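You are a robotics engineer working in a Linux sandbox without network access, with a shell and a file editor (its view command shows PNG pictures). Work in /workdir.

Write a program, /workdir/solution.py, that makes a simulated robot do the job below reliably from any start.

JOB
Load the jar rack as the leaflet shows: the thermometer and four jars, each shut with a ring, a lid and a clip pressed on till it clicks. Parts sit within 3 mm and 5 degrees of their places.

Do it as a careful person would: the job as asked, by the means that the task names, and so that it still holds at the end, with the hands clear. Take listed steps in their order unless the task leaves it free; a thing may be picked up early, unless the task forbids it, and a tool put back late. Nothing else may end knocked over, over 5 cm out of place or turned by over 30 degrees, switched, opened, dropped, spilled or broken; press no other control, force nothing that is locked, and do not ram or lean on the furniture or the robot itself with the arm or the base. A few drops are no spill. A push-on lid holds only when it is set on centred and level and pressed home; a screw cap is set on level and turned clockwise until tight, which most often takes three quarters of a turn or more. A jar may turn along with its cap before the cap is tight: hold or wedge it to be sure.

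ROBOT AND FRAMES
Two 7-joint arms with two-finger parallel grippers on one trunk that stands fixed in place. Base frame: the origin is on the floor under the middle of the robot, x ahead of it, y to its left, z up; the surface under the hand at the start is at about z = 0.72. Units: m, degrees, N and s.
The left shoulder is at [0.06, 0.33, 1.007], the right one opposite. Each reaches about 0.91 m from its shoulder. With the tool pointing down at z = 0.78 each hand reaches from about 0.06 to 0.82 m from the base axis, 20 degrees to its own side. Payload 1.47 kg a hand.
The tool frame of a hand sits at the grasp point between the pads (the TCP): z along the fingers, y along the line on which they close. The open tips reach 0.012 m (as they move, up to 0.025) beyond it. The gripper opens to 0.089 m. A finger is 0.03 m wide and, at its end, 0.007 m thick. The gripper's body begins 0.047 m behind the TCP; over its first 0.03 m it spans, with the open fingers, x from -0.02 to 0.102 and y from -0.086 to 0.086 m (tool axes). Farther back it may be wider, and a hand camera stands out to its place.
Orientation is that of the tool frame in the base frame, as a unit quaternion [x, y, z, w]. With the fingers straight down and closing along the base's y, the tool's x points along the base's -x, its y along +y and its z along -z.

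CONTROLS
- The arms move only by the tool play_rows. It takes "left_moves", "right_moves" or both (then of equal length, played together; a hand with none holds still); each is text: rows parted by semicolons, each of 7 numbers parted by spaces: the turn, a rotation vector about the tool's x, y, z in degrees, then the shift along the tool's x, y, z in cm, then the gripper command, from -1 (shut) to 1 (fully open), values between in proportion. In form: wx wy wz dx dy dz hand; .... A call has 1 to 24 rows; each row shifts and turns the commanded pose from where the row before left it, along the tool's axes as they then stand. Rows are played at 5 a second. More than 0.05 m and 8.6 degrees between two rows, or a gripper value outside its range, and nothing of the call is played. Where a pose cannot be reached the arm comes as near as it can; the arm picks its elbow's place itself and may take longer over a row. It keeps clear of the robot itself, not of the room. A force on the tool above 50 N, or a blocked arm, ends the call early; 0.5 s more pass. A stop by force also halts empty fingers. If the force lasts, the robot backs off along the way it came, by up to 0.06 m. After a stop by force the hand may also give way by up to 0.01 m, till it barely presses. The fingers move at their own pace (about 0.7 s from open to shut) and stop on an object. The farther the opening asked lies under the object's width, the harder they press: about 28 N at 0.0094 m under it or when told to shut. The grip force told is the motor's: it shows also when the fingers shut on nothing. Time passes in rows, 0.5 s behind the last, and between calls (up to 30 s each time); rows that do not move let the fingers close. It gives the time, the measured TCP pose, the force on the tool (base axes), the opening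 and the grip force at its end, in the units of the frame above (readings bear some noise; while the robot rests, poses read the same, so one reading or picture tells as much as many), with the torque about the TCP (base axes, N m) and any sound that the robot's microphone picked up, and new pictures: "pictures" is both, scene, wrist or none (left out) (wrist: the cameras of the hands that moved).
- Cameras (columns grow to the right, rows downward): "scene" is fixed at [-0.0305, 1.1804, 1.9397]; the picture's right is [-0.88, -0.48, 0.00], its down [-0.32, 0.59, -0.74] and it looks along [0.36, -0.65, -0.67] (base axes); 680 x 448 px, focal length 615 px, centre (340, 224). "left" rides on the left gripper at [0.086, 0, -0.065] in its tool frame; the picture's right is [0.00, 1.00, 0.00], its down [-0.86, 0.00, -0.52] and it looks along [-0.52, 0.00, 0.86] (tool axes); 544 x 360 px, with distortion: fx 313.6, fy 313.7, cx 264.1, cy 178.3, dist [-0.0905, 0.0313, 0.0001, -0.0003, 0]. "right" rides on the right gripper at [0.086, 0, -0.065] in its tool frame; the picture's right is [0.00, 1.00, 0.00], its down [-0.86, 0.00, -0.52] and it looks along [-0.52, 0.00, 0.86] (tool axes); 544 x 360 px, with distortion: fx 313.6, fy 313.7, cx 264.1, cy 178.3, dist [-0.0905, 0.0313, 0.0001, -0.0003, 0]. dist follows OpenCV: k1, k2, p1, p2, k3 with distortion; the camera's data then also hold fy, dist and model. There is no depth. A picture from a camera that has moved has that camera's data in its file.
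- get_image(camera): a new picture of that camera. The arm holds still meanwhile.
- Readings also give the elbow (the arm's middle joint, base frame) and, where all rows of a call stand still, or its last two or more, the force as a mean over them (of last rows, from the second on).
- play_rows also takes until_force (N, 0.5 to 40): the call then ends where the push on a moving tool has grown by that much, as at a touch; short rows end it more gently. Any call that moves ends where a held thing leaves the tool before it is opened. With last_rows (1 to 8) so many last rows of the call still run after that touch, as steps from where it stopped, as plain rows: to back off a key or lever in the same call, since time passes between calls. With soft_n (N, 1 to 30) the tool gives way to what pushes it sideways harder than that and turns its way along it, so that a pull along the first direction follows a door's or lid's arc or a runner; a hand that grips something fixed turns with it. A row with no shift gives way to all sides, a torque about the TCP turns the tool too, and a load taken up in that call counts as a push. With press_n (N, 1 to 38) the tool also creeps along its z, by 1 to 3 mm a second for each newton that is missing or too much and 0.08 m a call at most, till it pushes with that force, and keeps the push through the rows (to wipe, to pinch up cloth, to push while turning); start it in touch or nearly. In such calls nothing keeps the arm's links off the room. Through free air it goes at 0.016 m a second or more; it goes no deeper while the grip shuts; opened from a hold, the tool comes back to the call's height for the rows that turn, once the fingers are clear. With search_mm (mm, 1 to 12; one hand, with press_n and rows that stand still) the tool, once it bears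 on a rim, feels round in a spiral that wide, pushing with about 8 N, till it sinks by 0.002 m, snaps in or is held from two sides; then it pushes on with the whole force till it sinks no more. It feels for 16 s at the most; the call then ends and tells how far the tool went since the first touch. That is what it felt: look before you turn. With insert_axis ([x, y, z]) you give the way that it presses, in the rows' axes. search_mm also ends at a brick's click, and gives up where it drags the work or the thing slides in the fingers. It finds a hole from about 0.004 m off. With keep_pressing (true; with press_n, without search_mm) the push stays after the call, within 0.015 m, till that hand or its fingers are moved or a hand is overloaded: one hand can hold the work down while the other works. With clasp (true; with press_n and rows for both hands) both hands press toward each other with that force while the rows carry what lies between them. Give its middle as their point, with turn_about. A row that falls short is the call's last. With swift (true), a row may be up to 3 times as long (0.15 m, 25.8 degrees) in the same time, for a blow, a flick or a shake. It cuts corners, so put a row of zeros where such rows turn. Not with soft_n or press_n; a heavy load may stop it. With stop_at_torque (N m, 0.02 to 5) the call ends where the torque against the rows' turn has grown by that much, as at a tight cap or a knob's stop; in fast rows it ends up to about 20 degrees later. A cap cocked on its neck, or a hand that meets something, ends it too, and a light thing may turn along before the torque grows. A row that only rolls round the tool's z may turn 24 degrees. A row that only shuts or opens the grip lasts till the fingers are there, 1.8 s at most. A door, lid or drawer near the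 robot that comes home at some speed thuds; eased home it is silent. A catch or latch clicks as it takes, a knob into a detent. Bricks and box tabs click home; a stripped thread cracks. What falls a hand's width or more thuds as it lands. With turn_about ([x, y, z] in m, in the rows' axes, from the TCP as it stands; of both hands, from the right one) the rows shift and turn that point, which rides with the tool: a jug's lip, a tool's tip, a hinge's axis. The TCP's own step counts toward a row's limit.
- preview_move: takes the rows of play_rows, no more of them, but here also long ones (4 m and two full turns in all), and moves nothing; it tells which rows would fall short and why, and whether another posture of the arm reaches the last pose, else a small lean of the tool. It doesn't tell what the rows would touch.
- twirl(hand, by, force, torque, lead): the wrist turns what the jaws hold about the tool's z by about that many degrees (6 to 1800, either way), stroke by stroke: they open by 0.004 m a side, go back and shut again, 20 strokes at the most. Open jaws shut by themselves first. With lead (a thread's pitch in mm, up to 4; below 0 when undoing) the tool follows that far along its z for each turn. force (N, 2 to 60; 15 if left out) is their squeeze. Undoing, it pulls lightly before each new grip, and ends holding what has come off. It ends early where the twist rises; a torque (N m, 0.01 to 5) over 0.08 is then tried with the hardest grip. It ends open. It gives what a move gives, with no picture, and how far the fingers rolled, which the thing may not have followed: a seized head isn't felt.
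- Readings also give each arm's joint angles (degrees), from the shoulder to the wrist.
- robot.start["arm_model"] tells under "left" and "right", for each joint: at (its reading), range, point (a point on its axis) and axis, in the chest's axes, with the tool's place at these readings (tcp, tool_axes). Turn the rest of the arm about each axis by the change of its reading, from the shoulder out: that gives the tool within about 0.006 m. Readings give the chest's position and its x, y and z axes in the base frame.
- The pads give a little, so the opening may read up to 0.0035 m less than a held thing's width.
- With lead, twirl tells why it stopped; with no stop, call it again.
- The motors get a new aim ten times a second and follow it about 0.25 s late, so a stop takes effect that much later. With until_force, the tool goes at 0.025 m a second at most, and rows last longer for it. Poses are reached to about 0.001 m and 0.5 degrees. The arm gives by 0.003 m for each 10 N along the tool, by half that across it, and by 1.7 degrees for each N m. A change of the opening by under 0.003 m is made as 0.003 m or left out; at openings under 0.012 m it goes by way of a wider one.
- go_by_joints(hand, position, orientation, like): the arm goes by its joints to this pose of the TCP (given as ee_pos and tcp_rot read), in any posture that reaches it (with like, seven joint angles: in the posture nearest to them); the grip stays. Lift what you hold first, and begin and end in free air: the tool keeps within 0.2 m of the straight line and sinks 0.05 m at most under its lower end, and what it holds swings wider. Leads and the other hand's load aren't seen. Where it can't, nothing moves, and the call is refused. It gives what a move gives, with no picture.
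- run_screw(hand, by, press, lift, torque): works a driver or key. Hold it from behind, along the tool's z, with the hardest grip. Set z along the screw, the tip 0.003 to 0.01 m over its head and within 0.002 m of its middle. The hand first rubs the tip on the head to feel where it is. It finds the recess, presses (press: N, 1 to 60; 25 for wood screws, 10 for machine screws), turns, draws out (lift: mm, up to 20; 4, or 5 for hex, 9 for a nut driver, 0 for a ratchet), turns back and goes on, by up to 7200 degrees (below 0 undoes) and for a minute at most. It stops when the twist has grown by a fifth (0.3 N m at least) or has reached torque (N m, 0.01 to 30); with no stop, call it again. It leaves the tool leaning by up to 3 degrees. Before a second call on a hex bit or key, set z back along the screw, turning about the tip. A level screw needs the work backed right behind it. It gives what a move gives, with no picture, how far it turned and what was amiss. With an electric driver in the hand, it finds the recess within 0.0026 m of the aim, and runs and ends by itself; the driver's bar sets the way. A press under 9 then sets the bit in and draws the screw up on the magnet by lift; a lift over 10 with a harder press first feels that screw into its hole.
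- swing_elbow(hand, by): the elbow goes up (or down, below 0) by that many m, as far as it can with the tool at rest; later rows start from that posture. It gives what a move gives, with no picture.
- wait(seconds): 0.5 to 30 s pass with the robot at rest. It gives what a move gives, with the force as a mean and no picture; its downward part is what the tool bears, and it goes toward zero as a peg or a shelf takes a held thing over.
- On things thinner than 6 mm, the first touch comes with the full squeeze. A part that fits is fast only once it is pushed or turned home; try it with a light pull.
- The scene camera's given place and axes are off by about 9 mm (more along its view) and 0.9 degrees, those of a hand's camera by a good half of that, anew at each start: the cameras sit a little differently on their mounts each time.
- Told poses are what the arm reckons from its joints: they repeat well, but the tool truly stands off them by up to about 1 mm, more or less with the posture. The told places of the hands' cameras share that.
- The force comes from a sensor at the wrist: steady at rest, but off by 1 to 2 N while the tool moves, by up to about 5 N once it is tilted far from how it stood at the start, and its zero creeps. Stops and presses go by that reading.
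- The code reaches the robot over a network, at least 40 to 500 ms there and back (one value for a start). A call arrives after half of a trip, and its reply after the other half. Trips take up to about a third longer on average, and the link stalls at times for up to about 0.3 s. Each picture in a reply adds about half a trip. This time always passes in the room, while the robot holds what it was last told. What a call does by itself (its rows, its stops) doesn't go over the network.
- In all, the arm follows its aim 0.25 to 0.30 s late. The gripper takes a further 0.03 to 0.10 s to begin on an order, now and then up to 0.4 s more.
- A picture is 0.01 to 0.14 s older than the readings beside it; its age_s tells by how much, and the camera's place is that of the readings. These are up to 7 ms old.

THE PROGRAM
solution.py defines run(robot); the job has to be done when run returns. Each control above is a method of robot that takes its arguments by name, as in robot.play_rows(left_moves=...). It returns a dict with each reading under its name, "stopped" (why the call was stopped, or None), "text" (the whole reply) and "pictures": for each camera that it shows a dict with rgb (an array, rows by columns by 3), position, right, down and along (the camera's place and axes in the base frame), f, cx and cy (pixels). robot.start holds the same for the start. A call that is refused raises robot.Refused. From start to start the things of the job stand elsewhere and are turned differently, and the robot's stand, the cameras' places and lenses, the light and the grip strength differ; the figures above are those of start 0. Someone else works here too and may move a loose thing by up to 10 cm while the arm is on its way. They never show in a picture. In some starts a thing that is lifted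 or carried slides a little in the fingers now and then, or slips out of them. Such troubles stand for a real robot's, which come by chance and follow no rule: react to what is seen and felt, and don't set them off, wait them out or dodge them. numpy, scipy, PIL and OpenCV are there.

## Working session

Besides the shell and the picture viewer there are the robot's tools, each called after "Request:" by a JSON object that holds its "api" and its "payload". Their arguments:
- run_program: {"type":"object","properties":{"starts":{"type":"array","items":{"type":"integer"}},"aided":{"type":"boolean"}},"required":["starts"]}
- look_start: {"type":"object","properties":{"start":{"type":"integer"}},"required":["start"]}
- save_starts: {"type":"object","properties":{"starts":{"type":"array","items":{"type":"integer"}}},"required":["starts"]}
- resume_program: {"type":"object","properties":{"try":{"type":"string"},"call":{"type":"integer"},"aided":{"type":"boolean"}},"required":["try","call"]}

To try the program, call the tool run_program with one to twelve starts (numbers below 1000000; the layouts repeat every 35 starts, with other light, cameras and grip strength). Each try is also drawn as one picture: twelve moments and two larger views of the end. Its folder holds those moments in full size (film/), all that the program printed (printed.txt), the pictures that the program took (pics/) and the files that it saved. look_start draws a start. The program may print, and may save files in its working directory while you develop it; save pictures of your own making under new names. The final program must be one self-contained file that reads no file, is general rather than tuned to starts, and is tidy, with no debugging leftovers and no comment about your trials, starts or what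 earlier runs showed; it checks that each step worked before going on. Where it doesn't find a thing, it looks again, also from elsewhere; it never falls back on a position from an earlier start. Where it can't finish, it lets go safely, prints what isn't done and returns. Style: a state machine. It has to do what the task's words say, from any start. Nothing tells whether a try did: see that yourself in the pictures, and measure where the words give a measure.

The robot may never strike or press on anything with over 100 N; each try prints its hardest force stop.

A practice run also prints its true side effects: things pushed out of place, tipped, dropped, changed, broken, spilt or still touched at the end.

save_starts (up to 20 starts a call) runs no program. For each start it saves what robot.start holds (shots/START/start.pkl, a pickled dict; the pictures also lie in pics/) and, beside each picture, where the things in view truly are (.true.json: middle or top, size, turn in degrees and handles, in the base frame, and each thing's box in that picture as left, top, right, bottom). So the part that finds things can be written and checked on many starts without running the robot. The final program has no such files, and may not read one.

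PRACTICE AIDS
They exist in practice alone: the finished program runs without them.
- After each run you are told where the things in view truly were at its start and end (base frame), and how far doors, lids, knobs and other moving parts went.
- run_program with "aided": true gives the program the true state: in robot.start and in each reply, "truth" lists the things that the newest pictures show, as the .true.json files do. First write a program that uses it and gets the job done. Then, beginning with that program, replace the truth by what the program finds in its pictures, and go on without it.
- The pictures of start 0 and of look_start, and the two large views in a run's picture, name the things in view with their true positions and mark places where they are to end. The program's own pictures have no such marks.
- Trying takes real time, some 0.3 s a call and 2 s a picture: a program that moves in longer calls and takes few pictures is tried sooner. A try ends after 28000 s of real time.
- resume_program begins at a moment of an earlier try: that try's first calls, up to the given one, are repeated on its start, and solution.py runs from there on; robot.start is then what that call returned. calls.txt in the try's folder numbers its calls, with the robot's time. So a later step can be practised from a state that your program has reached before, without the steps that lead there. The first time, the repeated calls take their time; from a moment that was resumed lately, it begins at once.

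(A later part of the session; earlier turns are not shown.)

```bash
cd /workdir && cat src/c_view.py src/d_kinds.py
```

```text
# ---------------------------------------------------------------- solids and outlines

class Block:
    """A box along its owner's axes; sizes in mm."""

    def __init__(self, x, y, z):
        self.low, self.high = np.array([x, y, z], float).T / 1000

    def slab(self, start, way, inset, axis):
        a = (self.low[axis] + inset - start[axis]) / way[axis]
        b = (self.high[axis] - inset - start[axis]) / way[axis]
        return np.minimum(a, b), np.maximum(a, b)

    def span(self, start, way, inset):
        """How far along each ray it enters and leaves the solid; rays are given as rows of x, y and z."""
        enter, leave = zip(*[self.slab(start, way, inset, axis) for axis in range(3)])
        return np.max(enter, 0), np.min(leave, 0)

    @property
    def corners(self):
        return grid(*zip(self.low, self.high))

    def skin(self, step):
        """Points all over the surface."""
        points = grid(*[spaced(low, high, step) for low, high in zip(self.low, self.high)])
        return points[np.any((points == self.low) | (points == self.high), 1)]


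class Drum(Block):
    """A cylinder along its owner's z; sizes in mm."""

    def __init__(self, radius, z, x=0, y=0):
        super().__init__((x - radius, x + radius), (y - radius, y + radius), z)
        self.radius, self.middle = radius / 1000, np.array([x, y]) / 1000

    def span(self, start, way, inset):
        x, y, square = start[0] - self.middle[0], start[1] - self.middle[1], way[0] ** 2 + way[1] ** 2
        nearest = -(x * way[0] + y * way[1]) / square
        half = ((self.radius - inset) ** 2 - (x + nearest * way[0]) ** 2 - (y + nearest * way[1]) ** 2) / square
        half = np.sign(half) * np.sqrt(np.abs(half))
        enter, leave = self.slab(start, way, inset, 2)
        return np.maximum(enter, nearest - half), np.minimum(leave, nearest + half)

    def skin(self, step):
        section = grid(spaced(0, self.radius, step), spaced(self.low[2], self.high[2], step))
        rim = (section[:, 0] == self.radius) | np.isin(section[:, 1], (self.low[2], self.high[2]))
        return np.concatenate([circle(*1000 * np.r_[ring, self.middle], count=1 + int(6.3 * ring[0] / step))[:, :3]
                               for ring in section[rim]])


class Wall(Drum):
    """A tube's wall, as a ray meets it on its way into the hollow, or else on its way out."""

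    def __init__(self, radii, z, inward):
        super().__init__(radii[1], z)
        self.hollow, self.inward = Drum(radii[0], (-9000, 9000)), inward

    def span(self, start, way, inset):
        enter, leave = super().span(start, way, inset)
        into, out = self.hollow.span(start, way, -inset)
        return (enter, np.minimum(leave, into)) if self.inward else (np.maximum(enter, out), leave)


def tube(radii, z):
    return [Wall(radii, z, inward) for inward in (True, False)]


class Slope(Block):
    """A wedge: the part of a box under the plane through its lowest front edge and its highest back edge."""

    def span(self, start, way, inset):
        enter, leave = super().span(start, way, inset)
        normal = unit(np.cross(self.high - self.low, Y))
        toward = np.tensordot(normal, way, 1)
        cut = (self.low @ normal - np.tensordot(normal, start, 1) - inset) / toward
        return np.where(toward < 0, np.maximum(enter, cut), enter), np.where(toward < 0, leave, np.minimum(leave, cut))


def first_hit(solids, points, goal, inset):
    """The share of the way from each point to the goal at which a solid is met (inf: none)."""
    start, way = (np.moveaxis(rays, -1, 0).copy() for rays in np.broadcast_arrays(points, goal - points))
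    way[np.abs(way) < 1e-9] = 1e-9
    hit = np.full(start.shape[1:], np.inf)
    for solid in solids:
        enter, leave = solid.span(start, way, inset)
        hit = np.where(np.minimum(leave, 1) > np.maximum(enter, 0), np.minimum(hit, enter), hit)
    return hit


def hidden(solids, points, eye):
    return first_hit(solids, points, eye, 0.0004) < np.inf


def circle(radius, z, x=0, y=0, count=36):
    """Edge samples as rows of a point (given in mm) and a tangent."""
    angle = (np.arange(count) + 0.5) * 2 * np.pi / count
    cos, sin, zero = np.cos(angle), np.sin(angle), 0 * angle
    return np.c_[np.c_[x + radius * cos, y + radius * sin, z + zero] / 1000, -sin, cos, zero]


def path(*corners, step=4.0):
    rows = []
    for a, b in zip(np.array(corners[:-1], float), np.array(corners[1:], float)):
        count = max(1, round(np.linalg.norm(b - a) / step))
        part = (np.arange(count)[:, None] + 0.5) / count
        rows.append(np.c_[(a + part * (b - a)) / 1000, np.tile(unit(b - a), (count, 1))])
    return np.concatenate(rows)


def rectangle(x, y, z, step=4.0):
    return path(*[(x[i], y[j], z) for i, j in ((0, 0), (1, 0), (1, 1), (0, 1), (0, 0))], step=step)


class Shape:
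    """Solids, the edges that show well, and round flanks (radius, heights) that show against the background.

    The screens are the solids as far as they hide those edges: without hollows and clear glass.
    """

    def __init__(self, solids, edges, flanks=(), screens=None):
        self.solids, self.edges = solids, np.concatenate(edges)
        self.screens = solids if screens is None else screens
        self.flanks = np.array([(side * radius, z) for radius, heights in flanks for z in heights
                                for side in (-1, 1)]).reshape(-1, 2) / 1000
        self.size = np.linalg.norm(self.edges[:, :3], axis=1).max()

    @cached_property
    def skin(self):
        return np.concatenate([solid.skin(0.005) for solid in self.solids])

    def outline(self, frames, eye):
        """Edge points and tangents in the base frame, and which of them face the eye."""
        rot = frames[..., :3, :3]
        eye = (eye - place_of(frames))[..., None, :] @ rot
        rows = np.broadcast_to(self.edges, frames.shape[:-2] + self.edges.shape)
        if len(self.flanks):
            radius, height = self.flanks.T[..., None]
            toward = unit(eye * [1, 1, 0])
            cos = np.abs(radius) / np.maximum(apart(eye, 0 * Z)[..., None], np.abs(radius))
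            points = (np.abs(radius) * cos * toward + radius * np.sqrt(1 - cos ** 2) * np.cross(Z, toward)
                      + height * Z)
            rows = np.concatenate([rows, np.concatenate([points, 0 * points + Z], -1)], -2)
        shown = ~hidden(self.screens, rows[..., :3], eye)
        return apply(frames, rows[..., :3]), rows[..., 3:] @ np.swapaxes(rot, -1, -2), shown


def finger_solids(gap, slack=0.0):
    half, tip = 500 * gap, 1000 * tip_depth(gap)
    return [Block((-15, 15), sorted((side * half, side * (half + thick + 1000 * slack))), (tip - far, tip - near))
            for side in (-1, 1) for thick, near, far in ((7, 0, 13), (13, 13, 32), (25, 32, 60))]


# ---------------------------------------------------------------- pictures

def ramp(value, off, on):
    return np.clip((value - off) / (on - off), 0, 1)


def grain_of(image, faint):
    """Edge normals as doubled angles, of length 1 on a clear edge."""
    gx, gy = (cv2.Sobel(image, -1, *order, scale=1 / 8) for order in ((1, 0), (0, 1)))
    xx, yy, xy = dot(gx, gx), dot(gy, gy), dot(gx, gy)
    return np.dstack([xx - yy, 2 * xy]) / (xx + yy + faint ** 2 + 1e-6)[..., None]


def doubled(normals):
    return np.stack([normals[..., 0] ** 2 - normals[..., 1] ** 2, 2 * normals[..., 0] * normals[..., 1]], -1)


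class Lens:
    """What is learnt about a hand camera: where it truly sits, and how it renders the table's colour."""

    def __init__(self):
        self.mount = CAMERA_MOUNT.copy()
        self.table = None


class View:
    """One picture of a hand camera."""

    def __init__(self, picture, lens, gap):
        self.rgb, self.lens, self.gap = picture["rgb"], lens, gap
        axes = Rotation.from_matrix(np.c_[picture["right"], picture["down"], picture["along"]]).as_matrix()
        self.tool = pose(axes, picture["position"]) @ np.linalg.inv(CAMERA_MOUNT)
        self.focal = np.array([picture["f"], picture["fy"]])
        self.centre = np.array([picture["cx"], picture["cy"]])
        self.dist = np.array(picture["dist"])
        self.last = np.array(self.rgb.shape[1::-1]) - 1
        grain = np.median(np.abs(cv2.Laplacian(self.rgb[..., 1].astype(np.float32), -1)))
        self.smooth = cv2.GaussianBlur(self.rgb.astype(np.float32), (0, 0), np.clip(0.5 + 0.03 * grain, 0.6, 0.9))
        self.light = cv2.GaussianBlur(self.smooth.mean(-1), (0, 0), 2) + 0.3 * np.median(self.smooth)

    @property
    def camera(self):
        return self.tool @ self.lens.mount

    @property
    def eye(self):
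        return place_of(self.camera)

    def project(self, points):
        camera = self.camera
        x, y, z = np.tensordot(camera[:3, :3].T, points - place_of(camera), (1, -1))
        x, y = x / np.maximum(z, 1e-4), y / np.maximum(z, 1e-4)
        k1, k2, p1, p2, k3 = self.dist
        square = np.minimum(x * x + y * y, 2)
        gain = 1 + square * (k1 + square * (k2 + square * k3)) + 2 * (p2 * x + p1 * y)
        return np.stack([(x * gain + p2 * square) * self.focal[0] + self.centre[0],
                         (y * gain + p1 * square) * self.focal[1] + self.centre[1]], -1)

    @cached_property
    def free(self):
        """The pixels that the hand's own fingers leave free."""
        free = np.ones(self.rgb.shape[:2], np.float32)
        for solid in finger_solids(self.gap):
            corners = solid.corners + 0.001 * np.sign(solid.corners - solid.corners.mean(0))
            pixels = np.clip(self.project(apply(self.tool, corners)), -2000, 2000)
            cv2.fillConvexPoly(free, cv2.convexHull(pixels.round().astype(np.int32)), 0)
        return free

    def sample(self, image, pixels):
        """The image's values at pixel places; zero outside."""
        flat = pixels.reshape(-1, 2).astype(np.float32)
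        rows = np.resize(flat, (-(-len(flat) // 1024), min(len(flat), 1024), 2))
        values = cv2.remap(image, rows, None, cv2.INTER_LINEAR).reshape((-1,) + image.shape[2:])
        return values[:len(flat)].reshape(pixels.shape[:-1] + image.shape[2:])

    def inside(self, pixels):
        x, y = np.moveaxis(pixels, -1, 0)
        return (x > 3) & (y > 3) & (x < self.last[0] - 3) & (y < self.last[1] - 3)

    def sees(self, pixels):
        return (self.sample(self.free, pixels) > 0.99) & self.inside(pixels)

    def normals(self, points, tangents):
        pixels = self.project(points)
        return pixels, unit(self.project(points + 1e-4 * tangents) - pixels)[..., ::-1] * [1, -1]

    @cached_property
    def grain(self):
        return grain_of(self.smooth, 0.05 * self.light)

    @cached_property
    def chroma(self):
        level = np.log(self.smooth + 4)
        return level[..., ::2] - level[..., 1:2]

    @cached_property
    def paints(self):
        """How much each pixel looks like each material, with the table's colour as the white balance."""
        red, blue = np.moveaxis(self.chroma - self.lens.table, -1, 0)
        bright = np.log((self.smooth.max(-1) + 4) / (np.median(self.smooth.max(-1)) + 4))

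        def near(to_red, to_blue, spread):
            return np.exp(-(((red - to_red) ** 2 + (blue - to_blue) ** 2) / spread ** 2) ** 2)

        paints = {
            "table": near(0, -0.01, 0.10),
            "steel": near(0.14, -0.07, 0.085) * ramp(bright, 0.6, 0.3),
            "glass": np.maximum(near(0.05, -0.17, 0.09), 0.7 * ramp(self.smooth.min(-1), 205, 235)),
            "paper": near(0.16, -0.11, 0.10) * ramp(bright, -0.45, -0.1),
            "wood": ramp(blue, -0.25, -0.35) * ramp(blue, -1.2, -0.9) * ramp(red, 0.2, 0.3) * ramp(red, 0.8, 0.65),
            "rubber": ramp(red, 0.6, 0.85) * ramp(red + 1.6 * blue, 0.3, 0),
            "red": ramp(red + blue, 0, 0.08) * ramp(red, 0.18, 0.26),
            "dark": ramp(bright, 0.2, -0.6) * ramp(blue, -1.0, -0.4) * ramp(red, 0.9, 0.5)}
        return {name: (255 * paint).astype(np.uint8) for name, paint in paints.items()}

    def paint(self, name, pixels):
        return self.sample(self.paints[name], pixels) / 255

    def scale(self, point):
        """Pixels per metre at a point."""
        return self.focal[0] / np.linalg.norm(point - self.eye)

    def edges(self, points, tangents, reach):
        """For each sample the offset in pixels to the edge next to it, its clearness, and pixels per metre."""
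        pixels, normal = self.normals(points, tangents)
        steps = np.arange(-reach - 1, reach + 1.01, 0.5)
        line = pixels[:, None] + steps[:, None] * normal[:, None]
        profile = np.stack([self.sample(self.smooth, line + along * normal[:, None, ::-1] * [1, -1])
                            for along in (-1, 0, 1)])
        across = np.linalg.norm(profile.mean(0)[:, 2:] - profile.mean(0)[:, :-2], axis=-1)
        along = np.linalg.norm(profile[2] - profile[0], axis=-1)[:, 2:-2] / 2
        before, here, after = across[:, :-2], across[:, 1:-1], across[:, 2:]
        clear = np.clip(here - 1.5 * along, 0, None) * (here > before) * (here >= after)
        clear = clear ** 2 / (clear ** 2 + (0.045 * self.sample(self.light, pixels)[:, None]) ** 2 + 1e-6)
        offset = steps[2:-2] + 0.25 * (before - after) / np.minimum(before - 2 * here + after, -1e-9)
        best = np.arange(len(points)), np.argmax(clear * np.exp(-(steps[2:-2] / reach) ** 2), 1)
        slope = np.stack([np.sum((self.project(points + 1e-4 * axis) - pixels) * normal, -1)
                          for axis in (X, Y, Z)], -1) / 1e-4
        return np.clip(offset[best], -reach, reach), clear[best], slope


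# ---------------------------------------------------------------- the things of the job

TABLE = 0.72
BOARD = TABLE + 0.009
FLOORS = TABLE, BOARD
UPRIGHT = np.eye(3)[None]


def headings(step, whole=360):
    return turn(Z, np.arange(0, whole, step) * DEG)


def leaning(step, pitch, roll=0):
    return headings(step) @ turn(Y, roll * DEG) @ turn(X, pitch * DEG)


def dots(radius, z, count=6):
    return circle(radius, z, count=count)[:, :3]


def facing(points, normals):
    """Marks that only count where they are seen squarely, as under glass; a longer normal allows more slant."""
    return np.c_[points, np.broadcast_to(normals, points.shape)]


def shown_marks(marks, frames, eye):
    """Where marks are in the base frame, and how much each counts from the eye."""
    points = apply(frames, marks[:, :3])
    if marks.shape[1] == 3:
        return points, np.ones(points.shape[:-1])
    return points, ramp(dot(marks[:, 3:] @ np.swapaxes(frames[..., :3, :3], -1, -2), unit(eye - points)), 0.6, 1)


@dataclass(eq=False)
class Kind:
    """What a kind of thing looks like: its shape, and the marks on it and beside it that have and lack its paint.

    Its rests are rows of a pitch in degrees at which it lies firm, and the floors on which it may do so.
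    Its leans are orientations in which it may be propped on an edge.
    """
    name: str
    count: int
    shape: Shape
    paint: str
    marks: np.ndarray
    beside: np.ndarray
    rests: tuple = ()
    leans: tuple = ()
    stands: tuple = (UPRIGHT,)
    drop: float = 0.0
    spins: bool = False
    sure: float = 0.3
    plain: float = 0.25

    def resting(self, turns, floor):
        """Poses over the origin with the lowest point on the floor."""
        return pose(turns, np.outer(floor - np.min(turns[:, 2] @ self.shape.skin.T, 1), Z))


def board(name, solids, edges):
    shape = Shape([Block((-130, 130), (-135, 135), (0, 9))] + solids,
                  [rectangle((-129.6, 129.6), (-134.8, 134.8), 9, step=14)] + edges, screens=solids[:1])
    return Kind(name, 1, shape, "wood", rectangle((-115, 115), (-120, 120), 9, step=60)[:, :3],
                rectangle((-148, 148), (-153, 153), 0, step=75)[:, :3])


def clip_edges(y):
    return [path((-30.3, y, -20), (-30.3, y, 10.8), (30.3, y, 10.8), (30.3, y, -20), step=5),
            path((-28.1, y, -16), (-28.1, y, 8.7), (28.1, y, 8.7), (28.1, y, -16), step=5),
            path((-10.3, 0.95 * y, 12), (-10.3, 0.95 * y, 20.8), (10.3, 0.95 * y, 20.8), (10.3, 0.95 * y, 12))]


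CUPS = grid((-43, 43), (-43, 43))
PEDESTALS = around(94.5, 31.5)[::2]

RACK = Kind("rack", 1, Shape(
    [Drum(97, (0, 9)), Drum(11, (9, 62))] + [Drum(28.5, (9, 29), *cup) for cup in CUPS],
    [circle(97, 8.7, count=80), circle(7.6, 60, count=20)]
    + [circle(*rim, *cup, count=16) for cup in CUPS for rim in ((27, 28.5), (25.1, 25.3))],
    screens=[Drum(97, (0, 8.7)), Drum(11, (9, 60))] + [Drum(28.5, (9, 25.3), *cup) for cup in CUPS]),
    "steel", np.r_[dots(88, 9, 12), dots(40, 9)], dots(112, 0, 12))
JAR_BOARD = board(
    "jar board", [Drum(16, (9, 44), 70, -90)] + [Drum(radius, (9, top), -85, y) for y in PEDESTALS
                                                   for radius, top in ((21.5, 19), (17, 23))],
    [circle(10, 44, 70, -90, 10)] + [circle(17.3, 23, -85, y, 12) for y in PEDESTALS])
LID_BOARD = board("lid board", [Block((-94.5, 94.5), (-111, -59), (9, 40.2))],
                  [rectangle((-94, 94), (-110.7, -59.3), 39.9, step=8)])
LEAFLET = Kind("leaflet", 1, Shape(
    [Slope((-3, 152), (-212, 212), (0, 280))],
    [path((144, 210.4, 260), (0, 210.4, 2), (0, -210.4, 2), (144, -210.4, 260), (144, 210.4, 260), step=14)],
    screens=[]), "paper", grid((0.05, 0.2, 0.5, 0.85), around(0.195, 0.065)) @ [[0.144, 0, 0.26], [0, 1, 0]],
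    np.r_[grid([-0.015], around(0.2, 0.04), [0]), grid((0.01, 0.03), (-0.235, 0.235), [0])], sure=0.2)

JAR_SIDE = np.r_[dots(21, -22, 9), dots(21, -6, 10), dots(21, 10, 11)]
JAR_OUTWARD = unit(JAR_SIDE * (1, 1, 0))
JAR = Kind("jar", 4, Shape(
    [Drum(24, (-40, 25)), Drum(27, (25, 30)), Drum(20, (30, 40))],
    [circle(27, 30), circle(27, 24.8), circle(16.4, 38.5), circle(16.4, 35.5),
     circle(21, -36, count=16), circle(23.8, -38.3, count=32)],
    flanks=[(21, range(-30, 22, 6)), (24, range(-30, 22, 12)), (19.8, (32, 34, 36, 38))],
    screens=[Drum(21, (-36, 25)), Drum(27, (24.8, 30)), Drum(19, (30, 35.5)), *tube((16.4, 19), (35.5, 38.5))]),
    "red", np.r_[facing(dots(11, 37, 8), 3 * Z), facing(JAR_SIDE, JAR_OUTWARD)],
    np.r_[facing(dots(18.5, 39, 8), 3 * Z), facing(0.021 * JAR_OUTWARD + 0.032 * Z, JAR_OUTWARD)],
    rests=((0, FLOORS), (87.3, FLOORS)), stands=(UPRIGHT, leaning(30, 87.3)), spins=True, plain=0.4)
RING = Kind("ring", 4, Shape(
    [Drum(27, (-1.5, 1.5))], [circle(26.9, 1.4), circle(27, -1.5), circle(20.7, 1.4)]),
    "rubber", dots(24, 1.5, 12), dots(12, 1.5),
    rests=((0, FLOORS + (BOARD + 0.010, BOARD + 0.070)),), leans=(leaning(60, 15),), drop=0.004, spins=True)
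LID = Kind("lid", 4, Shape(
    [Drum(27, (-8, 2.8)), Drum(25, (2.8, 4)), Drum(10, (4, 8))],
    [circle(26.8, -8), circle(26.8, 2.9), circle(9.6, 6.5, count=12)],
    screens=[Drum(26.8, (-8, 2.9)), Drum(9.6, (2.9, 6.5))]),
    "glass", np.r_[dots(19, 4, 8), dots(5, 8, 3)], dots(36, -2, 8),
    rests=((0, FLOORS),), leans=(leaning(45, 15),), spins=True)
CLIP = Kind("clip", 4, Shape(
    [Block((-30.3, 30.3), (-6, 6), (8.7, 10.8)), Block((-10.5, 10.5), (-6, 6), (10.8, 21)),
     Block((-30.3, -28.1), (-6, 6), (-21, 8.7)), Block((28.1, 30.3), (-6, 6), (-21, 8.7))],
    clip_edges(-6) + clip_edges(6) + [path((side * x, -5, z), (side * x, 5, z)) for side in (-1, 1)
                                      for x, z in ((30.3, 10.8), (10.3, 20.8))]),
    "dark", grid((-0.007, 0, 0.007), (-0.002, 0.002), [0.017]),
    np.r_[grid((-0.018, 0.018), [0], [0.022]), grid([0], [0], [0.031])],
    rests=((90, FLOORS), (0, (TABLE, BOARD + 0.003))),
    leans=[leaning(10, *lean) for lean in ((73, 0), (90, -10), (90, 10), (108, 0), (122, 0), (143, 0))],
    stands=(headings(30, 180), leaning(30, 90)), plain=0.6)
THERMOMETER = Kind("thermometer", 1, Shape(
    [Drum(7, (-69, -8)), Drum(7.5, (-8, 52.5)), Drum(8.7, (52.5, 69))],
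    [circle(8.6, 52.7, count=16), circle(8.5, 63.8, count=16)],
    flanks=[(7, range(-64, -10, 6)), (7.5, range(-5, 50, 6)), (8.7, (55, 58, 61))],
    screens=[Drum(7, (-69, -8)), Drum(7.5, (-8, 52.7)), Drum(8.6, (52.7, 63.8))]),
    "red", dots(3, 61, 4), dots(16, 61), rests=((0, (BOARD,)), (89.3, FLOORS)),
    stands=(leaning(30, 89.3),), spins=True)

FURNITURE = RACK, JAR_BOARD, LID_BOARD, LEAFLET
PARTS = JAR, RING, LID, CLIP, THERMOMETER


@dataclass(eq=False)
class Thing:
    kind: Kind
    frame: np.ndarray
    score: float = 0.0

    @property
    def place(self):
        return place_of(self.frame)

    def hides(self, points, eye):
        inverse = np.linalg.inv(self.frame)
        return hidden(self.kind.shape.solids, apply(inverse, points), apply(inverse, eye[None]))


def finger_shape(gap):
    half, tip, edges = 500 * gap, 1000 * tip_depth(gap) - 1.5, []
    for side in (-1, 1):
        pad, back = side * half, side * (half + 7.2)
        edges += [path((-11, pad, tip), (11, pad, tip), step=2),
                  path((-14.9, pad, tip - 3), (-14.9, pad, tip - 25), step=2),
                  path((15, back, tip), (15, back, tip - 10), step=1.5),
                  path((15, side * (half + 3), tip), (15, side * (half + 6), tip), step=0.75)]
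    return Shape([], edges)
```

```bash
cd /workdir && cat src/e_find.py
```

```text
# ---------------------------------------------------------------- finding things in pictures

FLAT = np.array([1, 1, 0.001, 0.001, 0.001, 1])
VIEW_ERROR = 0.0003
TIPS = np.array([0, -12, 12, -24, 24]) * DEG


def agreement(shape, frames, views, slop, masked=True):
    """For each of many poses, how well the pictures' edges run along the shape's outline, give or take slop."""
    total, count = np.zeros(len(frames)), np.zeros(len(frames))
    for view in views:
        if not view.inside(view.project(apply(frames[::1 + len(frames) // 8], shape.edges[:, :3]))).any():
            continue
        grain = cv2.GaussianBlur(view.grain, (0, 0), np.clip(0.6 * slop * view.scale(place_of(frames[0])), 0.5, 8))
        for first in range(0, len(frames), 160):
            part = slice(first, first + 160)
            points, tangents, shown = shape.outline(frames[part], view.eye)
            pixels, normal = view.normals(points, tangents)
            shown &= view.sees(pixels) if masked else view.inside(pixels)
            total[part] += np.sum(dot(view.sample(grain, pixels), doubled(normal)) * shown, -1)
            count[part] += shown.sum(-1)
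    return total / (count + 0.3 * count.max() + 1)


def likeness(kind, frames, views):
    """For each of many poses, how much the kind's paint shows on it rather than beside it."""
    shares = []
    for marks in kind.marks, kind.beside:
        total, count = 0, 0.1
        for view in views:
            points, shown = shown_marks(marks, frames, view.eye)
            pixels = view.project(points)
            seen = shown * view.sees(pixels)
            total += np.sum(view.paint(kind.paint, pixels) * seen, -1)
            count += seen.sum(-1) + 0.3 * shown.sum(-1) / len(views)
        shares.append(total / count)
    return 1.15 * (shares[0] - 0.7 * shares[1])


def in_sight(shape, frames, view, masked=True):
    points, tangents, shown = shape.outline(frames, view.eye)
    pixels = view.project(points)
    return points, tangents, shown & (view.sees(pixels) if masked else view.inside(pixels))


def sightings(shape, frame, view, reach, others=(), masked=True):
    """The shape's visible edge samples, with offset, clearness and slope of the edges found there."""
    points, tangents, shown = in_sight(shape, frame, view, masked)
    for other in others:
        way = view.eye - place_of(frame)
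        along = np.clip((other.place - place_of(frame)) @ way / (way @ way), 0, 1)
        if np.linalg.norm(place_of(frame) + along * way - other.place) < shape.size + other.kind.shape.size:
            shown &= ~other.hides(points + 0.003 * unit(view.eye - points), view.eye)
    if not shown.any():
        return np.zeros((0, 3)), np.zeros(0), np.zeros(0), np.zeros((0, 3))
    return points[shown], *view.edges(points[shown], tangents[shown], reach)


def leverage(points, slope, pivot):
    """How edge offsets answer to a shift along, and a turn about, the pivot's axes."""
    return np.c_[slope @ pivot[:3, :3], np.cross(points - place_of(pivot), slope) @ pivot[:3, :3]]


def robust_step(rows, offsets, clear, spread, moved, reach):
    """The step that explains the offsets best, given each unknown's spread and how far it has moved."""
    rows, step = rows * spread, np.zeros(len(spread))
    for _ in range(5):
        weight = clear / (1 + ((offsets - rows @ step) / max(0.4, reach / 3)) ** 2)
        step = np.linalg.solve((rows.T * weight) @ rows + np.eye(len(spread)),
                               (rows.T * weight) @ offsets - moved / spread)
    return step * spread


def settle(kind, frame, views, spread, others=(), axes=np.eye(3), reaches=(3, 3, 2, 2)):
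    """Pulls a pose onto the pictures' edges; each picture may be off a little. The score tells how much shows there."""
    spread = np.r_[spread, np.full(3 * len(views), VIEW_ERROR * (len(views) > 1) + 1e-6)]
    moved = np.zeros(len(spread))
    for reach in reaches:
        seen = [sightings(kind.shape, shifted(frame, nudge), view, reach, others)
                for view, nudge in zip(views, moved[6:].reshape(-1, 3))]
        points, offsets, clear, slope = map(np.concatenate, zip(*seen))
        pivot = pose(axes, place_of(frame))
        rows = np.c_[leverage(points, slope, pivot), block_diag(*[sighting[3] for sighting in seen])]
        step = robust_step(rows, offsets, clear, spread, moved, reach)
        frame, moved = pivot @ motion(step[:6]) @ np.linalg.inv(pivot) @ frame, moved + step
    slack = 0.5 + 0.0003 * np.linalg.norm(slope, axis=1)
    found = np.sum(clear * np.exp(-((offsets - rows @ step) / slack) ** 2))
    found /= 0.7 * len(clear) + 0.3 * sum(in_sight(kind.shape, frame, view)[2].sum() for view in views) + 10
    return Thing(kind, frame, found * np.clip(kind.plain + likeness(kind, frame[None], views)[0], 0, 1))


def narrow(kind, frames, views, slop, spread, others=(), axes=np.eye(3), tries=4):
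    """The best fit near any of many rough poses: rank, scatter and rank again, then settle the best few."""
    dice = np.random.default_rng(0)
    scatter = spread / spread[:3].max()
    while True:
        merit = agreement(kind.shape, frames, views, slop) + 0.3 * likeness(kind, frames, views)
        frames = frames[np.argsort(-merit)[:16]]
        if slop < 0.0015:
            break
        steps = dice.normal(size=(len(frames), 320 // len(frames), 6)) * scatter * 0.7 * slop
        steps[:, 0] = 0
        pivots = pose(axes, place_of(frames))[:, None]
        frames = (pivots @ motion(steps) @ np.linalg.inv(pivots) @ frames[:, None]).reshape(-1, 4, 4)
        slop *= 0.55
    return max((settle(kind, frame, views, spread, others, axes) for frame in frames[:tries]), key=lambda t: t.score)


def looseness(kind, shift=0.004):
    """The spread of a pose: its shift, and a turn that moves the thing's rim as far."""
    return shift * np.r_[1, 1, 1, np.ones(3) / kind.shape.size]


def showing(views, point):
    return [view for view in views if view.sees(view.project(point[None]))[0]]


def find_furniture(kind, views, others):
    """Looks all over the table, but for the others' places, for one of the large things."""
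    spots = grid(np.arange(0.25, 1.05, 0.035), around(0.7, 0.035), [TABLE])
    spots = spots[np.all([apart(spots, other.place) > 0.1 for other in others] + [spots[:, 2] > 0], 0)]
    frames = pose(headings(15)[:1 if kind is RACK else 24 if kind is LEAFLET else 6, None], spots).reshape(-1, 4, 4)
    frames = frames[np.argsort(-likeness(kind, frames, views))]
    fits = []
    for _ in range(1 if kind is LEAFLET else 2):
        best = frames[apart(place_of(frames), place_of(frames[0])) < 0.1][:12]
        frames = frames[apart(place_of(frames), place_of(frames[0])) > 0.2]
        for twist in headings(15, 90) if kind is RACK else UPRIGHT if kind is LEAFLET else headings(90):
            fits.append(narrow(kind, best @ pose(twist, 0 * Z), views, 0.02, FLAT * looseness(kind), tries=1))
    return max(fits, key=lambda thing: thing.score)


class Planes:
    """The pictures laid onto level planes and averaged there: edges agree at the height where they truly are."""
    CELL, STOREY, BORDER = 0.002, 0.004, 40

    def __init__(self, views, middle, reach):
        self.views, self.made = views, {}
        xs, ys = (middle[i] + around(reach[i] + self.BORDER * self.CELL, self.CELL) for i in (0, 1))
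        self.points = grid(xs, ys, [0]).reshape(len(xs), len(ys), 3)

    def layers(self, storey, paint):
        """The two parts of the edges' doubled normals, and the paint."""
        if (storey, paint) not in self.made:
            total, count = 0, 0.5
            for view in self.views:
                pixels = view.project(self.points + storey * self.STOREY * Z)
                seen = cv2.erode(view.sees(pixels).astype(np.float32), None)[..., None]
                grain = grain_of(view.sample(view.smooth, pixels), 0.05 * view.sample(view.light, pixels))
                total, count = total + seen * np.dstack([grain * [-1, 1], view.paint(paint, pixels)]), count + seen
            self.made[storey, paint] = cv2.split(cv2.GaussianBlur((total / count).astype(np.float32), (0, 0), 0.7))
        return self.made[storey, paint]

    def match(self, kind, frame):
        """For each cell, how well the kind would fit there, turned and raised like the frame."""
        points, tangents, shown = kind.shape.outline(frame, 10 * Z)
        shown = np.flatnonzero(shown & (np.abs(tangents[:, 2]) < 0.7))
        shown = shown[::1 + len(shown) // 45]
        points, tangents = points[shown], unit(tangents[shown] * (1, 1, 0))
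        normals = doubled(np.cross(tangents, Z)) / (len(shown) + 8)
        beyond = points + 0.035 * tangents * np.sign(dot(points, tangents))[:, None]
        terms = [(point, layer, weight * normal[layer]) for places, weight in ((points, 1), (beyond, -0.6))
                 for point, normal in zip(places, normals) for layer in (0, 1)]
        for marks, weight in (kind.marks, 0.3), (kind.beside, -0.2):
            points, shown = shown_marks(marks, frame, 10 * Z)
            terms += [(point, 2, weight * share / shown.sum()) for point, share in zip(points, shown) if share]
        rows, columns = np.array(self.points.shape[:2]) - 2 * self.BORDER
        merit = np.zeros((rows, columns), np.float32)
        for point, layer, weight in terms:
            i, j = np.clip(np.rint(point[:2] / self.CELL).astype(int) + self.BORDER, 0, 2 * self.BORDER)
            image = self.layers(round(point[2] / self.STOREY), kind.paint)[layer]
            cv2.scaleAdd(image[i:i + rows, j:j + columns], weight, merit, merit)
        return merit

    def search(self, kind):
        """Rough poses of all that looks like the kind, best first."""
        ways = [np.concatenate([kind.resting(UPRIGHT if kind.spins and not pitch else leaning(10, pitch), floor)
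                                for floor in floors]) for pitch, floors in kind.rests]
        spots = self.points[self.BORDER:-self.BORDER, self.BORDER:-self.BORDER]
        merits, rough = [], []
        for frames in ways + [kind.resting(turns, TABLE) for turns in kind.leans]:
            best, which = 0, 0
            for index, frame in enumerate(frames):
                merit = self.match(kind, frame)
                best, which = np.maximum(merit, best), np.where(merit > best, index, which)
            peaks = (best == cv2.dilate(best, np.ones((11, 11)))) & (best > 0.15)
            merits.append(best[peaks])
            rough.append(shifted(frames[which[peaks]], spots[peaks]))
        return np.concatenate(rough)[np.argsort(-np.concatenate(merits))]


def air_under(thing, others):
    """The gap between a thing and what is under it; below zero if it would stick in that."""
    points, inset = apply(thing.frame, thing.kind.shape.skin), 0.0012
    gap = points[:, 2].min() - TABLE
    for other in others:
        if other.kind is not LEAFLET and apart(other.place, thing.place) < other.kind.shape.size + 0.04:
            inverse = np.linalg.inv(other.frame)
            hit = first_hit(other.kind.shape.solids, apply(inverse, points + 0.01 * Z),
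                            apply(inverse, points - 0.09 * Z), inset)
            gap = min(gap, 0.1 * np.min(hit, where=hit > 0, initial=1) - 0.01 - inset)
    return gap


def at_rest(thing, views, others=()):
    """The thing as it would lie firm on a floor, if it nearly does; that is the likelier pose."""
    kind, frame = thing.kind, thing.frame
    for pitch, floors in kind.rests:
        up = frame[2, :3] * (1, 1, 0) if kind.spins else np.sign(frame[2, 1]) * Y
        up = np.sin(pitch * DEG) * unit(up) + np.cos(pitch * DEG) * Z
        if frame[2, :3] @ up > np.cos(8 * DEG):
            turns = aligning(frame[:3, :3] @ up, Z) @ frame[None, :3, :3]
            firm = min((kind.resting(turns, floor)[0] for floor in floors), key=lambda f: abs(f[2, 3] - frame[2, 3]))
            if abs(firm[2, 3] - frame[2, 3]) < 0.005:
                firm = settle(kind, shifted(firm, thing.place * (1, 1, 0)), views, FLAT * looseness(kind), others)
                return Thing(kind, firm.frame, 1.12 * firm.score)
    return Thing(kind, frame)


def refit(kind, frame, views, others=(), slop=0.003, tips=(0,)):
    """The resting thing near a rough pose, which is also tried tipped about its x by each of the angles."""
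    views = showing(views, place_of(frame))
    if not views:
        return Thing(kind, frame)
    fits = [narrow(kind, frame @ pose(turn(X, [tip]), 0 * Z), views, slop, looseness(kind), others, tries=2)
            for tip in tips]
    fits += [at_rest(fit, views, others) for fit in fits]
    for fit in fits:
        fit.score *= 1 - 0.25 * ramp(abs(air_under(fit, others)), 0.001, 0.005)
    return max(fits, key=lambda thing: thing.score)


def find_parts(kind, planes, others=()):
    """All parts of a kind that the pictures show, best first, but for the other things."""
    def fresh(place, known):
        return all(np.linalg.norm(place - thing.place) > 0.02 for thing in known if thing.kind is kind)

    fits = []
    for frame in planes.search(kind):
        away = np.array([np.linalg.norm(fit.place - place_of(frame)) for fit in fits])
        taken = any(gap < 0.045 and fit.score > 0.5 for gap, fit in zip(away, fits)) and kind.spins
        if fresh(place_of(frame), others) and not taken and np.sum(away < 0.02) < 3:
            fits.append(refit(kind, frame, planes.views, others))
        if len(fits) > kind.count * (4 if kind.spins else 9):
            break
    found = []
    for fit in sorted(fits, key=lambda thing: -thing.score):
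        if fit.score > kind.sure and fresh(fit.place, [*found, *others]):
            found.append(fit)
    return found


def spun_like(thing, frame):
    """The thing's pose; if it is round, spun about its axis to be most like the frame."""
    if not thing.kind.spins:
        return thing.frame
    return pose(aligning(frame[:3, 2], thing.frame[:3, 2]) @ frame[:3, :3], thing.place)


def lies_at(kind, frame, views, others, tolerance):
    """The thing, if the pictures show it within a tolerance of a pose, and no lean or lift fits them better."""
    firm = narrow(kind, frame[None], views, 0.003, FLAT * looseness(kind), others)
    free = narrow(kind, frame[None], views, 0.004, looseness(kind), others)
    awry = free.frame[:3, 2] @ frame[:3, 2] < np.cos(5 * DEG) or abs(free.place[2] - frame[2, 3]) > 0.003
    if (firm.score > 0.7 * kind.sure and not (awry and free.score > 1.15 * firm.score)
            and apart(firm.place, place_of(frame)) < tolerance
            and angle_between(spun_like(firm, frame), frame) < tolerance / 0.035):
        return firm
    return None


def measure_load(load, view):
    """Where a held thing is in the tool's frame: the pads leave it free to slide and to turn in their plane."""
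    kind, frame, axes = load.kind, view.tool @ load.frame, view.tool[:3, :3]
    slid, turned = (narrow(kind, frame[None], [view], slop, looseness(kind) * freedom, axes=axes) for slop, freedom in (
        (0.003, (1, 0.1, 1, 0.001, 0.001, 0.001)), (0.006, (1, 0.1, 1, 0.1, 1, 0.1))))
    best = turned if turned.score > (1.25 if kind in (JAR, RING, LID) else 1.0) * slid.score else slid
    if best.score < 0.6 * kind.sure:
        return None
    return Thing(kind, np.linalg.inv(view.tool) @ spun_like(best, frame), best.score)


def tool_for_load(load, target, like):
    """The tool's pose that brings a held thing to a target; of many such poses, the one most like the given."""
    return spun_like(Thing(load.kind, target), like @ load.frame) @ np.linalg.inv(load.frame)


def learn_table(lens, views):
    """The table's colour is the commonest one among the lit pixels."""
    chroma = np.concatenate([view.chroma[view.smooth.max(-1) > 0.6 * np.median(view.smooth)] for view in views])
    counts, bins, _ = np.histogram2d(*chroma.T, bins=around(0.6, 0.01))
    peak = np.unravel_index(np.argmax(ndimage.gaussian_filter(counts, 1.5)), counts.shape)
    lens.table = (bins[list(peak)] + 0.005).astype(np.float32)


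def find_mount(lens, finger_views):
    """A first place of the camera on the hand, from where the fingers show."""
    shifts = grid(around(0.022, 0.002), around(0.016, 0.002), around(0.022, 0.002))
    lens.mount = CAMERA_MOUNT
    merit = sum(agreement(finger_shape(view.gap), view.tool @ pose(UPRIGHT, -shifts), [view], 0.0015, masked=False)
                for view in finger_views)
    lens.mount = shifted(CAMERA_MOUNT, shifts[np.argmax(merit)])


def calibrate(lens, finger_views, views, things):
    """Fits the camera's place on the hand and the poses of flat things together."""
    spread = np.r_[[0.003] * 3, [0.6 * DEG] * 3, np.concatenate([FLAT * looseness(t.kind) for t in things])]
    moved = np.zeros(len(spread))
    for reach in 6, 5, 4, 3, 3, 2, 2, 2:
        rows, offsets, clear = [], [], []
        sources = [(view, 0, sightings(finger_shape(view.gap), view.tool, view, reach + 2, masked=False))
                   for view in finger_views]
        sources += [(view, 6 * slot, sightings(thing.kind.shape, thing.frame, view, reach, set(things) - {thing}))
                    for view in views for slot, thing in enumerate(things, 1)]
        for view, slot, (points, offset, weight, slope) in sources:
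            block = np.zeros((len(points), len(spread)))
            block[:, :6] = -leverage(points, slope, view.camera)
            if slot:
                block[:, slot:slot + 6] = leverage(points, slope, pose(np.eye(3), things[slot // 6 - 1].place))
            rows, offsets, clear = rows + [block], offsets + [offset], clear + [weight * (1 if slot else 2)]
        step = robust_step(*map(np.concatenate, (rows, offsets, clear)), spread, moved, reach)
        moved += step
        lens.mount = lens.mount @ motion(step[:6])
        for thing, part in zip(things, step[6:].reshape(-1, 6)):
            thing.frame = pose(turn(part[3:], 1.0) @ thing.frame[:3, :3], thing.place + part[:3])
```

```bash
cd /workdir && cat src/f_plan.py
```

```text
# ---------------------------------------------------------------- room for the hand

HOVER = 0.07
HAND_BODY = np.concatenate([solid.skin(0.016) for solid in (
    Block((-22, 33), (-52, 52), (-100, -47)), Block((-38, 40), (-52, 52), (-145, -100)),
    Block((-57, -30), (-18, 18), (-120, -72)), Block((38, 72), (-15, 15), (-125, -90)),
    Block((72, 103), (-15, 15), (-100, -59)), Block((103, 116), (-15, 15), (-100, -75)),
    Drum(42, (-200, -145)), Drum(55, (-300, -200)))])


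@cache
def hand_cloud(width, slack):
    """The hand while it opens from a width by a slack a side: points, and the room they need beside and below."""
    fingers = finger_solids(width, slack)
    gap = 1000 * (width + 2 * slack)
    knuckles = [Block((-10, 10), sorted((side * 500 * width, side * (58 + gap / 3))), (-75, -24 - 370 * width))
                for side in (-1, 1)]
    return [(np.concatenate([solid.skin(0.004) for solid in fingers[::3]]), 0.0015, 0.0),
            (np.concatenate([solid.skin(0.007) for solid in fingers[1::3] + fingers[2::3] + knuckles]), 0.003, 0.002),
            (HAND_BODY, 0.0075, 0.003)]


def backed_off(tools, by=0.02):
    """Tool poses drawn back along the pads, as nearly upward as may be."""
    closing = tools[..., :3, 1]
    return shifted(tools, by * unit(Z - closing * closing[..., 2:]))


class Ground:
    """The height of everything on the table, as a map."""
    CELL = 0.0015
    XS, YS = np.arange(0.05, 1.2, CELL), around(0.95, CELL)

    def __init__(self, clutter, things=()):
        self.height = np.broadcast_to(clutter, (len(self.XS), len(self.YS))).astype(np.float32)
        self.widened = [self.height]
        for thing in things:
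            solids, inverse = thing.kind.shape.solids, np.linalg.inv(thing.frame)
            i, j = self.cells(apply(thing.frame, np.concatenate([solid.corners for solid in solids])))
            rows, columns = slice(max(i.min() - 1, 0), i.max() + 2), slice(max(j.min() - 1, 0), j.max() + 2)
            tops, patch = grid(self.XS[rows], self.YS[columns], [TABLE + 0.5]), self.height[rows, columns]
            hit = first_hit(solids, apply(inverse, tops), apply(inverse, tops - 0.5 * Z), -0.0002)
            patch[:] = np.maximum(patch, TABLE + 0.5 - 0.0002 - 0.5 * hit.reshape(patch.shape))

    def cells(self, points):
        return tuple(np.clip((points[..., i] - axis[0]) / self.CELL + 0.5, 0, len(axis) - 1).astype(int)
                     for i, axis in enumerate((self.XS, self.YS)))

    def under(self, points, margin):
        """The greatest height within a margin of each point."""
        steps = round(margin / self.CELL)
        while len(self.widened) <= steps:
            brush = cv2.getStructuringElement(cv2.MORPH_CROSS if len(self.widened) % 2 == 0 else cv2.MORPH_RECT, (3, 3))
            self.widened.append(cv2.dilate(self.widened[-1], brush))
        return self.widened[steps][self.cells(points)]

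    def clearance(self, tools, cloud):
        """How far each pose could sink before the cloud lacks room; only the sign counts once it is below zero."""
        room = np.full(len(tools), np.inf)
        for points, beside, below in cloud:
            alive = np.flatnonzero(room > 0)
            for first in range(0, len(alive), 200):
                part = alive[first:first + 200]
                places = apply(tools[part], points)
                room[part] = np.minimum(room[part], np.min(places[..., 2] - self.under(places, beside), 1) - below)
        return room

    def room_to_grip(self, tools, width, slack):
        """The hand's clearance at gripping poses and on its way into them."""
        room = self.clearance(tools, hand_cloud(width, slack))
        slanted = (room > 0) & (np.abs(tools[:, 2, 1]) > 0.1)
        room[slanted] = np.minimum(room[slanted], self.clearance(backed_off(tools[slanted]), hand_cloud(width, slack)))
        return room

    def strain(self, arm, tools):
        """As Arm.solve, but also without a way where the forearm would come near something."""
        q, strain = arm.solve(tools)
        joints = arm.forward(q)[1]
        forearm = joints[:, 4, None] + np.linspace(0, 1, 7)[:, None] * (joints[:, 3] - joints[:, 4])[:, None]
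        clear = np.all(forearm[..., 2] - 0.07 > self.under(forearm, 0.045), 1)
        return q, np.where(clear, strain, np.inf)

    def open_spots(self, count=7):
        """Flat places with much room round them, within easy reach."""
        height = self.height[::4, ::4]
        brush = cv2.getStructuringElement(cv2.MORPH_ELLIPSE, (21, 21))
        flat = (cv2.dilate(height, brush) - cv2.erode(height, brush) < 0.001) & (height < BOARD + 0.001)
        room = ndimage.distance_transform_edt(height < BOARD + 0.004) * 4 * self.CELL
        spots = np.c_[grid(self.XS[::4], self.YS[::4]), height.ravel()]
        merit = np.where(flat, np.minimum(room, 0.16), -np.inf).ravel() - 0.3 * apart(spots, (0.5, 0))
        found = []
        while len(found) < count and np.isfinite(merit.max()):
            found.append(spots[np.argmax(merit)])
            merit[apart(spots, found[-1]) < 0.12] = -np.inf
        return found


def find_clutter(views, things):
    """Heights for whatever else covers the table, and for all that is not seen to be table."""
    points = grid(Ground.XS[::4], Ground.YS[::4], [TABLE])
    known = Ground(TABLE, things).under(points, 0.012) > TABLE + 0.001
    bare = known | np.any([(view.paint("table", pixels) > 0.3) & view.sees(pixels)
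                           for view in views for pixels in [view.project(points)]], 0)
    covered = ndimage.binary_opening(~bare.reshape(-1, len(Ground.YS[::4])), np.ones((5, 5)))
    rise = np.minimum(ndimage.distance_transform_edt(covered) * 4 * Ground.CELL * 0.8, 0.05)
    return TABLE + np.kron(rise, np.ones((4, 4)))[:len(Ground.XS), :len(Ground.YS)]


# ---------------------------------------------------------------- grips

@dataclass(eq=False)
class Hold:
    """Two faces of a thing for the pads (sizes in mm).

    The jaws close along the axis across the middle; the hand comes from the given angles round that axis.
    The face holds samples of the faces, of which the pads should cover as many as wanted.
    The hold bears the thing up to the given tilt.
    """
    axis: np.ndarray
    middle: tuple
    width: float
    face: np.ndarray
    wanted: int
    angles: range
    cost: float = 0.0
    seats: bool = True
    tilt: float = 181


def rim_hold(width, low, high, wanted, angles, **more):
    return Hold(Y, (0, 0, (low + high) / 2), width, grid([0], [0], np.arange(low + 0.25, high, 0.5)),
                2 * wanted, angles, **more)


BLOCK_SIDE = grid(around(10, 2), [0], np.arange(10, 21, 2))
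HOLDS = {
    JAR: [rim_hold(54, 25, 30, 5, range(-40, 41, 10), tilt=25),
          rim_hold(48, -22, 18, 24, range(-150, 151, 10), cost=0.5)],
    RING: [rim_hold(54, -1.5, 1.5, 3, range(-35, 36, 7))],
    LID: [rim_hold(54, -8, 2.8, 8, range(-40, 41, 8)), rim_hold(20, 4, 8, 3, range(-10, 11, 10), cost=1.5)],
    CLIP: [Hold(Y, (0, 0, 15), 12, BLOCK_SIDE, 45, range(-40, 41, 10)),
           Hold(X, (0, 0, -3), 60.6, grid([0], around(5, 1), np.arange(-19, 10, 2)), 50, range(-180, 180, 10), 0.5),
           Hold(Z, (0, 0, 14.85), 12.3, grid(around(10, 2), around(5, 1), [14.85]), 70,
                (*range(-140, -39, 10), *range(40, 141, 10)), 0.3, False),
           Hold(Y, (0, 0, 15), 12, BLOCK_SIDE, 45, range(140, 221, 10), 1, False),
           Hold(X, (29.2, 0, -8), 2.2, grid([29.2], around(5, 1), np.arange(-19, 6, 2)), 60, range(40, 321, 10), 2, False)],
    THERMOMETER: [rim_hold(17.2, 52.5, 64, 11, range(-40, 41, 10)),
                  rim_hold(15, 15, 45, 20, range(-120, 121, 10), cost=1)]}


class Grips:
    """All grips on a kind of thing: the tool's pose in the thing's frame, the hold, and how poor the grip is."""

    def __init__(self, kind):
        turns, rows = [], []
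        places = grid(around(12, 4), (-6, -3, 0, 2, 4, 6, 8, 11, 14, 18)) / 1000
        for index, hold in enumerate(HOLDS[kind]):
            width, front = hold.width / 1000, X if hold.axis is Z else -Z
            for angle, flip in product(hold.angles, (1,) if kind.spins or hold.axis is Y else (1, -1)):
                closing, along = flip * hold.axis, turn(hold.axis, angle * DEG) @ front
                rot = np.c_[np.cross(closing, along), closing, along]
                middles = np.c_[places[:, 0], 0 * places[:, 0], tip_depth(width) - places[:, 1]]
                tools = pose(rot, np.array(hold.middle) / 1000 - middles @ rot.T)
                x, _, z = np.moveaxis(apply(np.linalg.inv(tools), hold.face / 1000), -1, 0)
                cover = np.sum((np.abs(x) < 0.013) & (np.abs(tip_depth(width) - 0.014 - z) < 0.013), 1) / hold.wanted
                skin = apply(np.linalg.inv(tools), kind.shape.skin)
                blocked = np.any([np.all((skin > solid.low + 0.0004) & (skin < solid.high - 0.0004), -1).any(1)
                                  for solid in finger_solids(width + 0.0004, 0.003) + [PALM]], 0)
                cost = hold.cost + 2 * np.clip(1 - cover, 0, 1) ** 2 + (places[:, 0] / 0.025) ** 2
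                rows += [(tool, len(turns), index, poor) for tool, poor, good
                         in zip(tools, cost, (cover > 0.35) & ~blocked) if good]
                turns.append(pose(rot, np.array(hold.middle) / 1000 - 0.012 * along))
        self.kind, self.turns = kind, np.array(turns)
        self.tools, self.turn, self.hold, self.cost = map(np.array, zip(*rows))
        self.seats = np.array([hold.seats for hold in HOLDS[kind]])[self.hold]
        self.spins = pose(headings(15 if kind.spins else 180), 0 * Z)

    def options(self, frames, arms, ground, failures=()):
        """The cost of each grip for each resting pose and arm, and the spin of the thing that gives it."""
        frames = frames[:, None] @ self.spins
        rough = frames[:, :, None] @ self.turns
        down = rough[..., 2, 2] < -np.cos(66 * DEG)
        down &= np.abs(rough[..., 2, 1]) < np.sin(42 * DEG)
        strain = np.full((len(arms),) + down.shape, np.inf)
        for own, arm in zip(strain, arms):
            near = down & (np.linalg.norm(place_of(rough @ WRIST) - arm.shoulder, axis=-1) < 0.72)
            if near.any():
                own[near] = ground.strain(arm, shifted(rough[near], 0.04 * Z))[1]
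        strain = (strain + 0.8 * (1 + rough[..., 2, 2]) + 2 * rough[..., 2, 1] ** 2)[..., self.turn]
        cramp = np.full(strain.shape[1:], np.inf)
        for index, hold in enumerate(HOLDS[self.kind]):
            borne = tilt_of(frames)[..., None] < hold.tilt * DEG
            which = np.nonzero(np.isfinite(strain).any(0) & (self.hold == index) & borne)
            tools = frames[which[:2]] @ self.tools[which[2]]
            room = ground.room_to_grip(tools, hold.width / 1000, SLACKS[-1])
            fits = room > 0.0007
            cost = np.where(fits, 0.8 * ramp(room, 0.0025, 0.0007), np.inf)
            cost[fits] += 0.5 * (ground.room_to_grip(tools[fits], hold.width / 1000, SLACKS[1]) < 0.0007)
            for failure in failures:
                cost += 1.5 * ((np.linalg.norm(place_of(tools) - place_of(failure), axis=1) < 0.02)
                               & (np.sum(tools[:, :3, :3] * failure[:3, :3], (1, 2)) > 2.85))
            cramp[which] = cost
        cost = np.moveaxis(strain + cramp, 0, 1)
        return cost.min(2), cost.argmin(2)


PALM = Block((-25, 36), (-55, 55), (-100, -43))
SLACKS = 0.010, 0.0065, 0.0035
grips_on = cache(Grips)


@dataclass(eq=False)
class Move:
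    """One pick and place: to a seat, or (seat None) to a free spot for a better grip."""
    thing: Thing
    arm: Arm
    hold: Hold
    grip: np.ndarray
    source: np.ndarray
    target: np.ndarray
    seat: int
    cost: float


def levelled(thing):
    """The thing's frame; if it is round, spun so that its x is level."""
    frame = thing.frame
    if not thing.kind.spins or tilt_of(frame) < 0.01:
        return frame
    level = unit(np.cross(Z, frame[:3, 2]))
    return pose(np.c_[level, np.cross(frame[:3, 2], level), frame[:3, 2]], thing.place)


def plan_move(things, seats, arms, ground_without, failures):
    """The first move of the cheapest way to bring one of the things to one of the seats, or None."""
    kind, ground = things[0].kind, ground_without(None)
    grips = grips_on(kind)
    step_cost = 2 + grips.cost
    sources = np.array([levelled(thing) for thing in things])
    picks, pick_spins = map(np.concatenate, zip(*[grips.options(source[None], arms, ground_without(thing), failures)
                                                  for thing, source in zip(things, sources)]))
    targets = np.array(list(seats.values()))
    places, place_spins = grips.options(shifted(targets, kind.drop * Z), arms, ground, failures)
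    places = np.where(grips.seats, places, np.inf)
    hardest = np.argsort(-np.minimum(places.min((1, 2)), 99) * np.isfinite(places.min((1, 2))))[0]
    onward = np.where(np.arange(len(targets)) == hardest, 0, np.inf)
    if np.min(picks.min(0) + places[hardest] + step_cost) > 5:
        stages = np.concatenate([shifted(kind.resting(turns, spot[2]), spot * (1, 1, 0))
                                 for spot in ground.open_spots() for turns in kind.stands])
        more, more_spins = grips.options(stages, arms, ground, failures)
        targets, places, place_spins = (np.concatenate(both) for both in
                                        ((targets, stages), (places, more), (place_spins, more_spins)))
        onward = np.r_[onward, np.full(len(stages), np.inf)]
        for _ in range(3):
            ahead = np.min(places + onward[:, None, None], 0) + step_cost
            onward[len(seats):] = np.min(more + ahead, (1, 2))
    ahead = places + onward[:, None, None]
    total = picks + ahead.min(0) + step_cost
    if not np.isfinite(total.min()):
        return None
    thing, arm, grip = np.unravel_index(np.argmin(total), total.shape)
    target = np.argmin(ahead[:, arm, grip])
    return Move(things[thing], arms[arm], HOLDS[kind][grips.hold[grip]], grips.tools[grip],
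                sources[thing] @ grips.spins[pick_spins[thing, arm, grip]],
                targets[target] @ grips.spins[place_spins[target, arm, grip]],
                list(seats)[target] if target < len(seats) else None, total.min())
```

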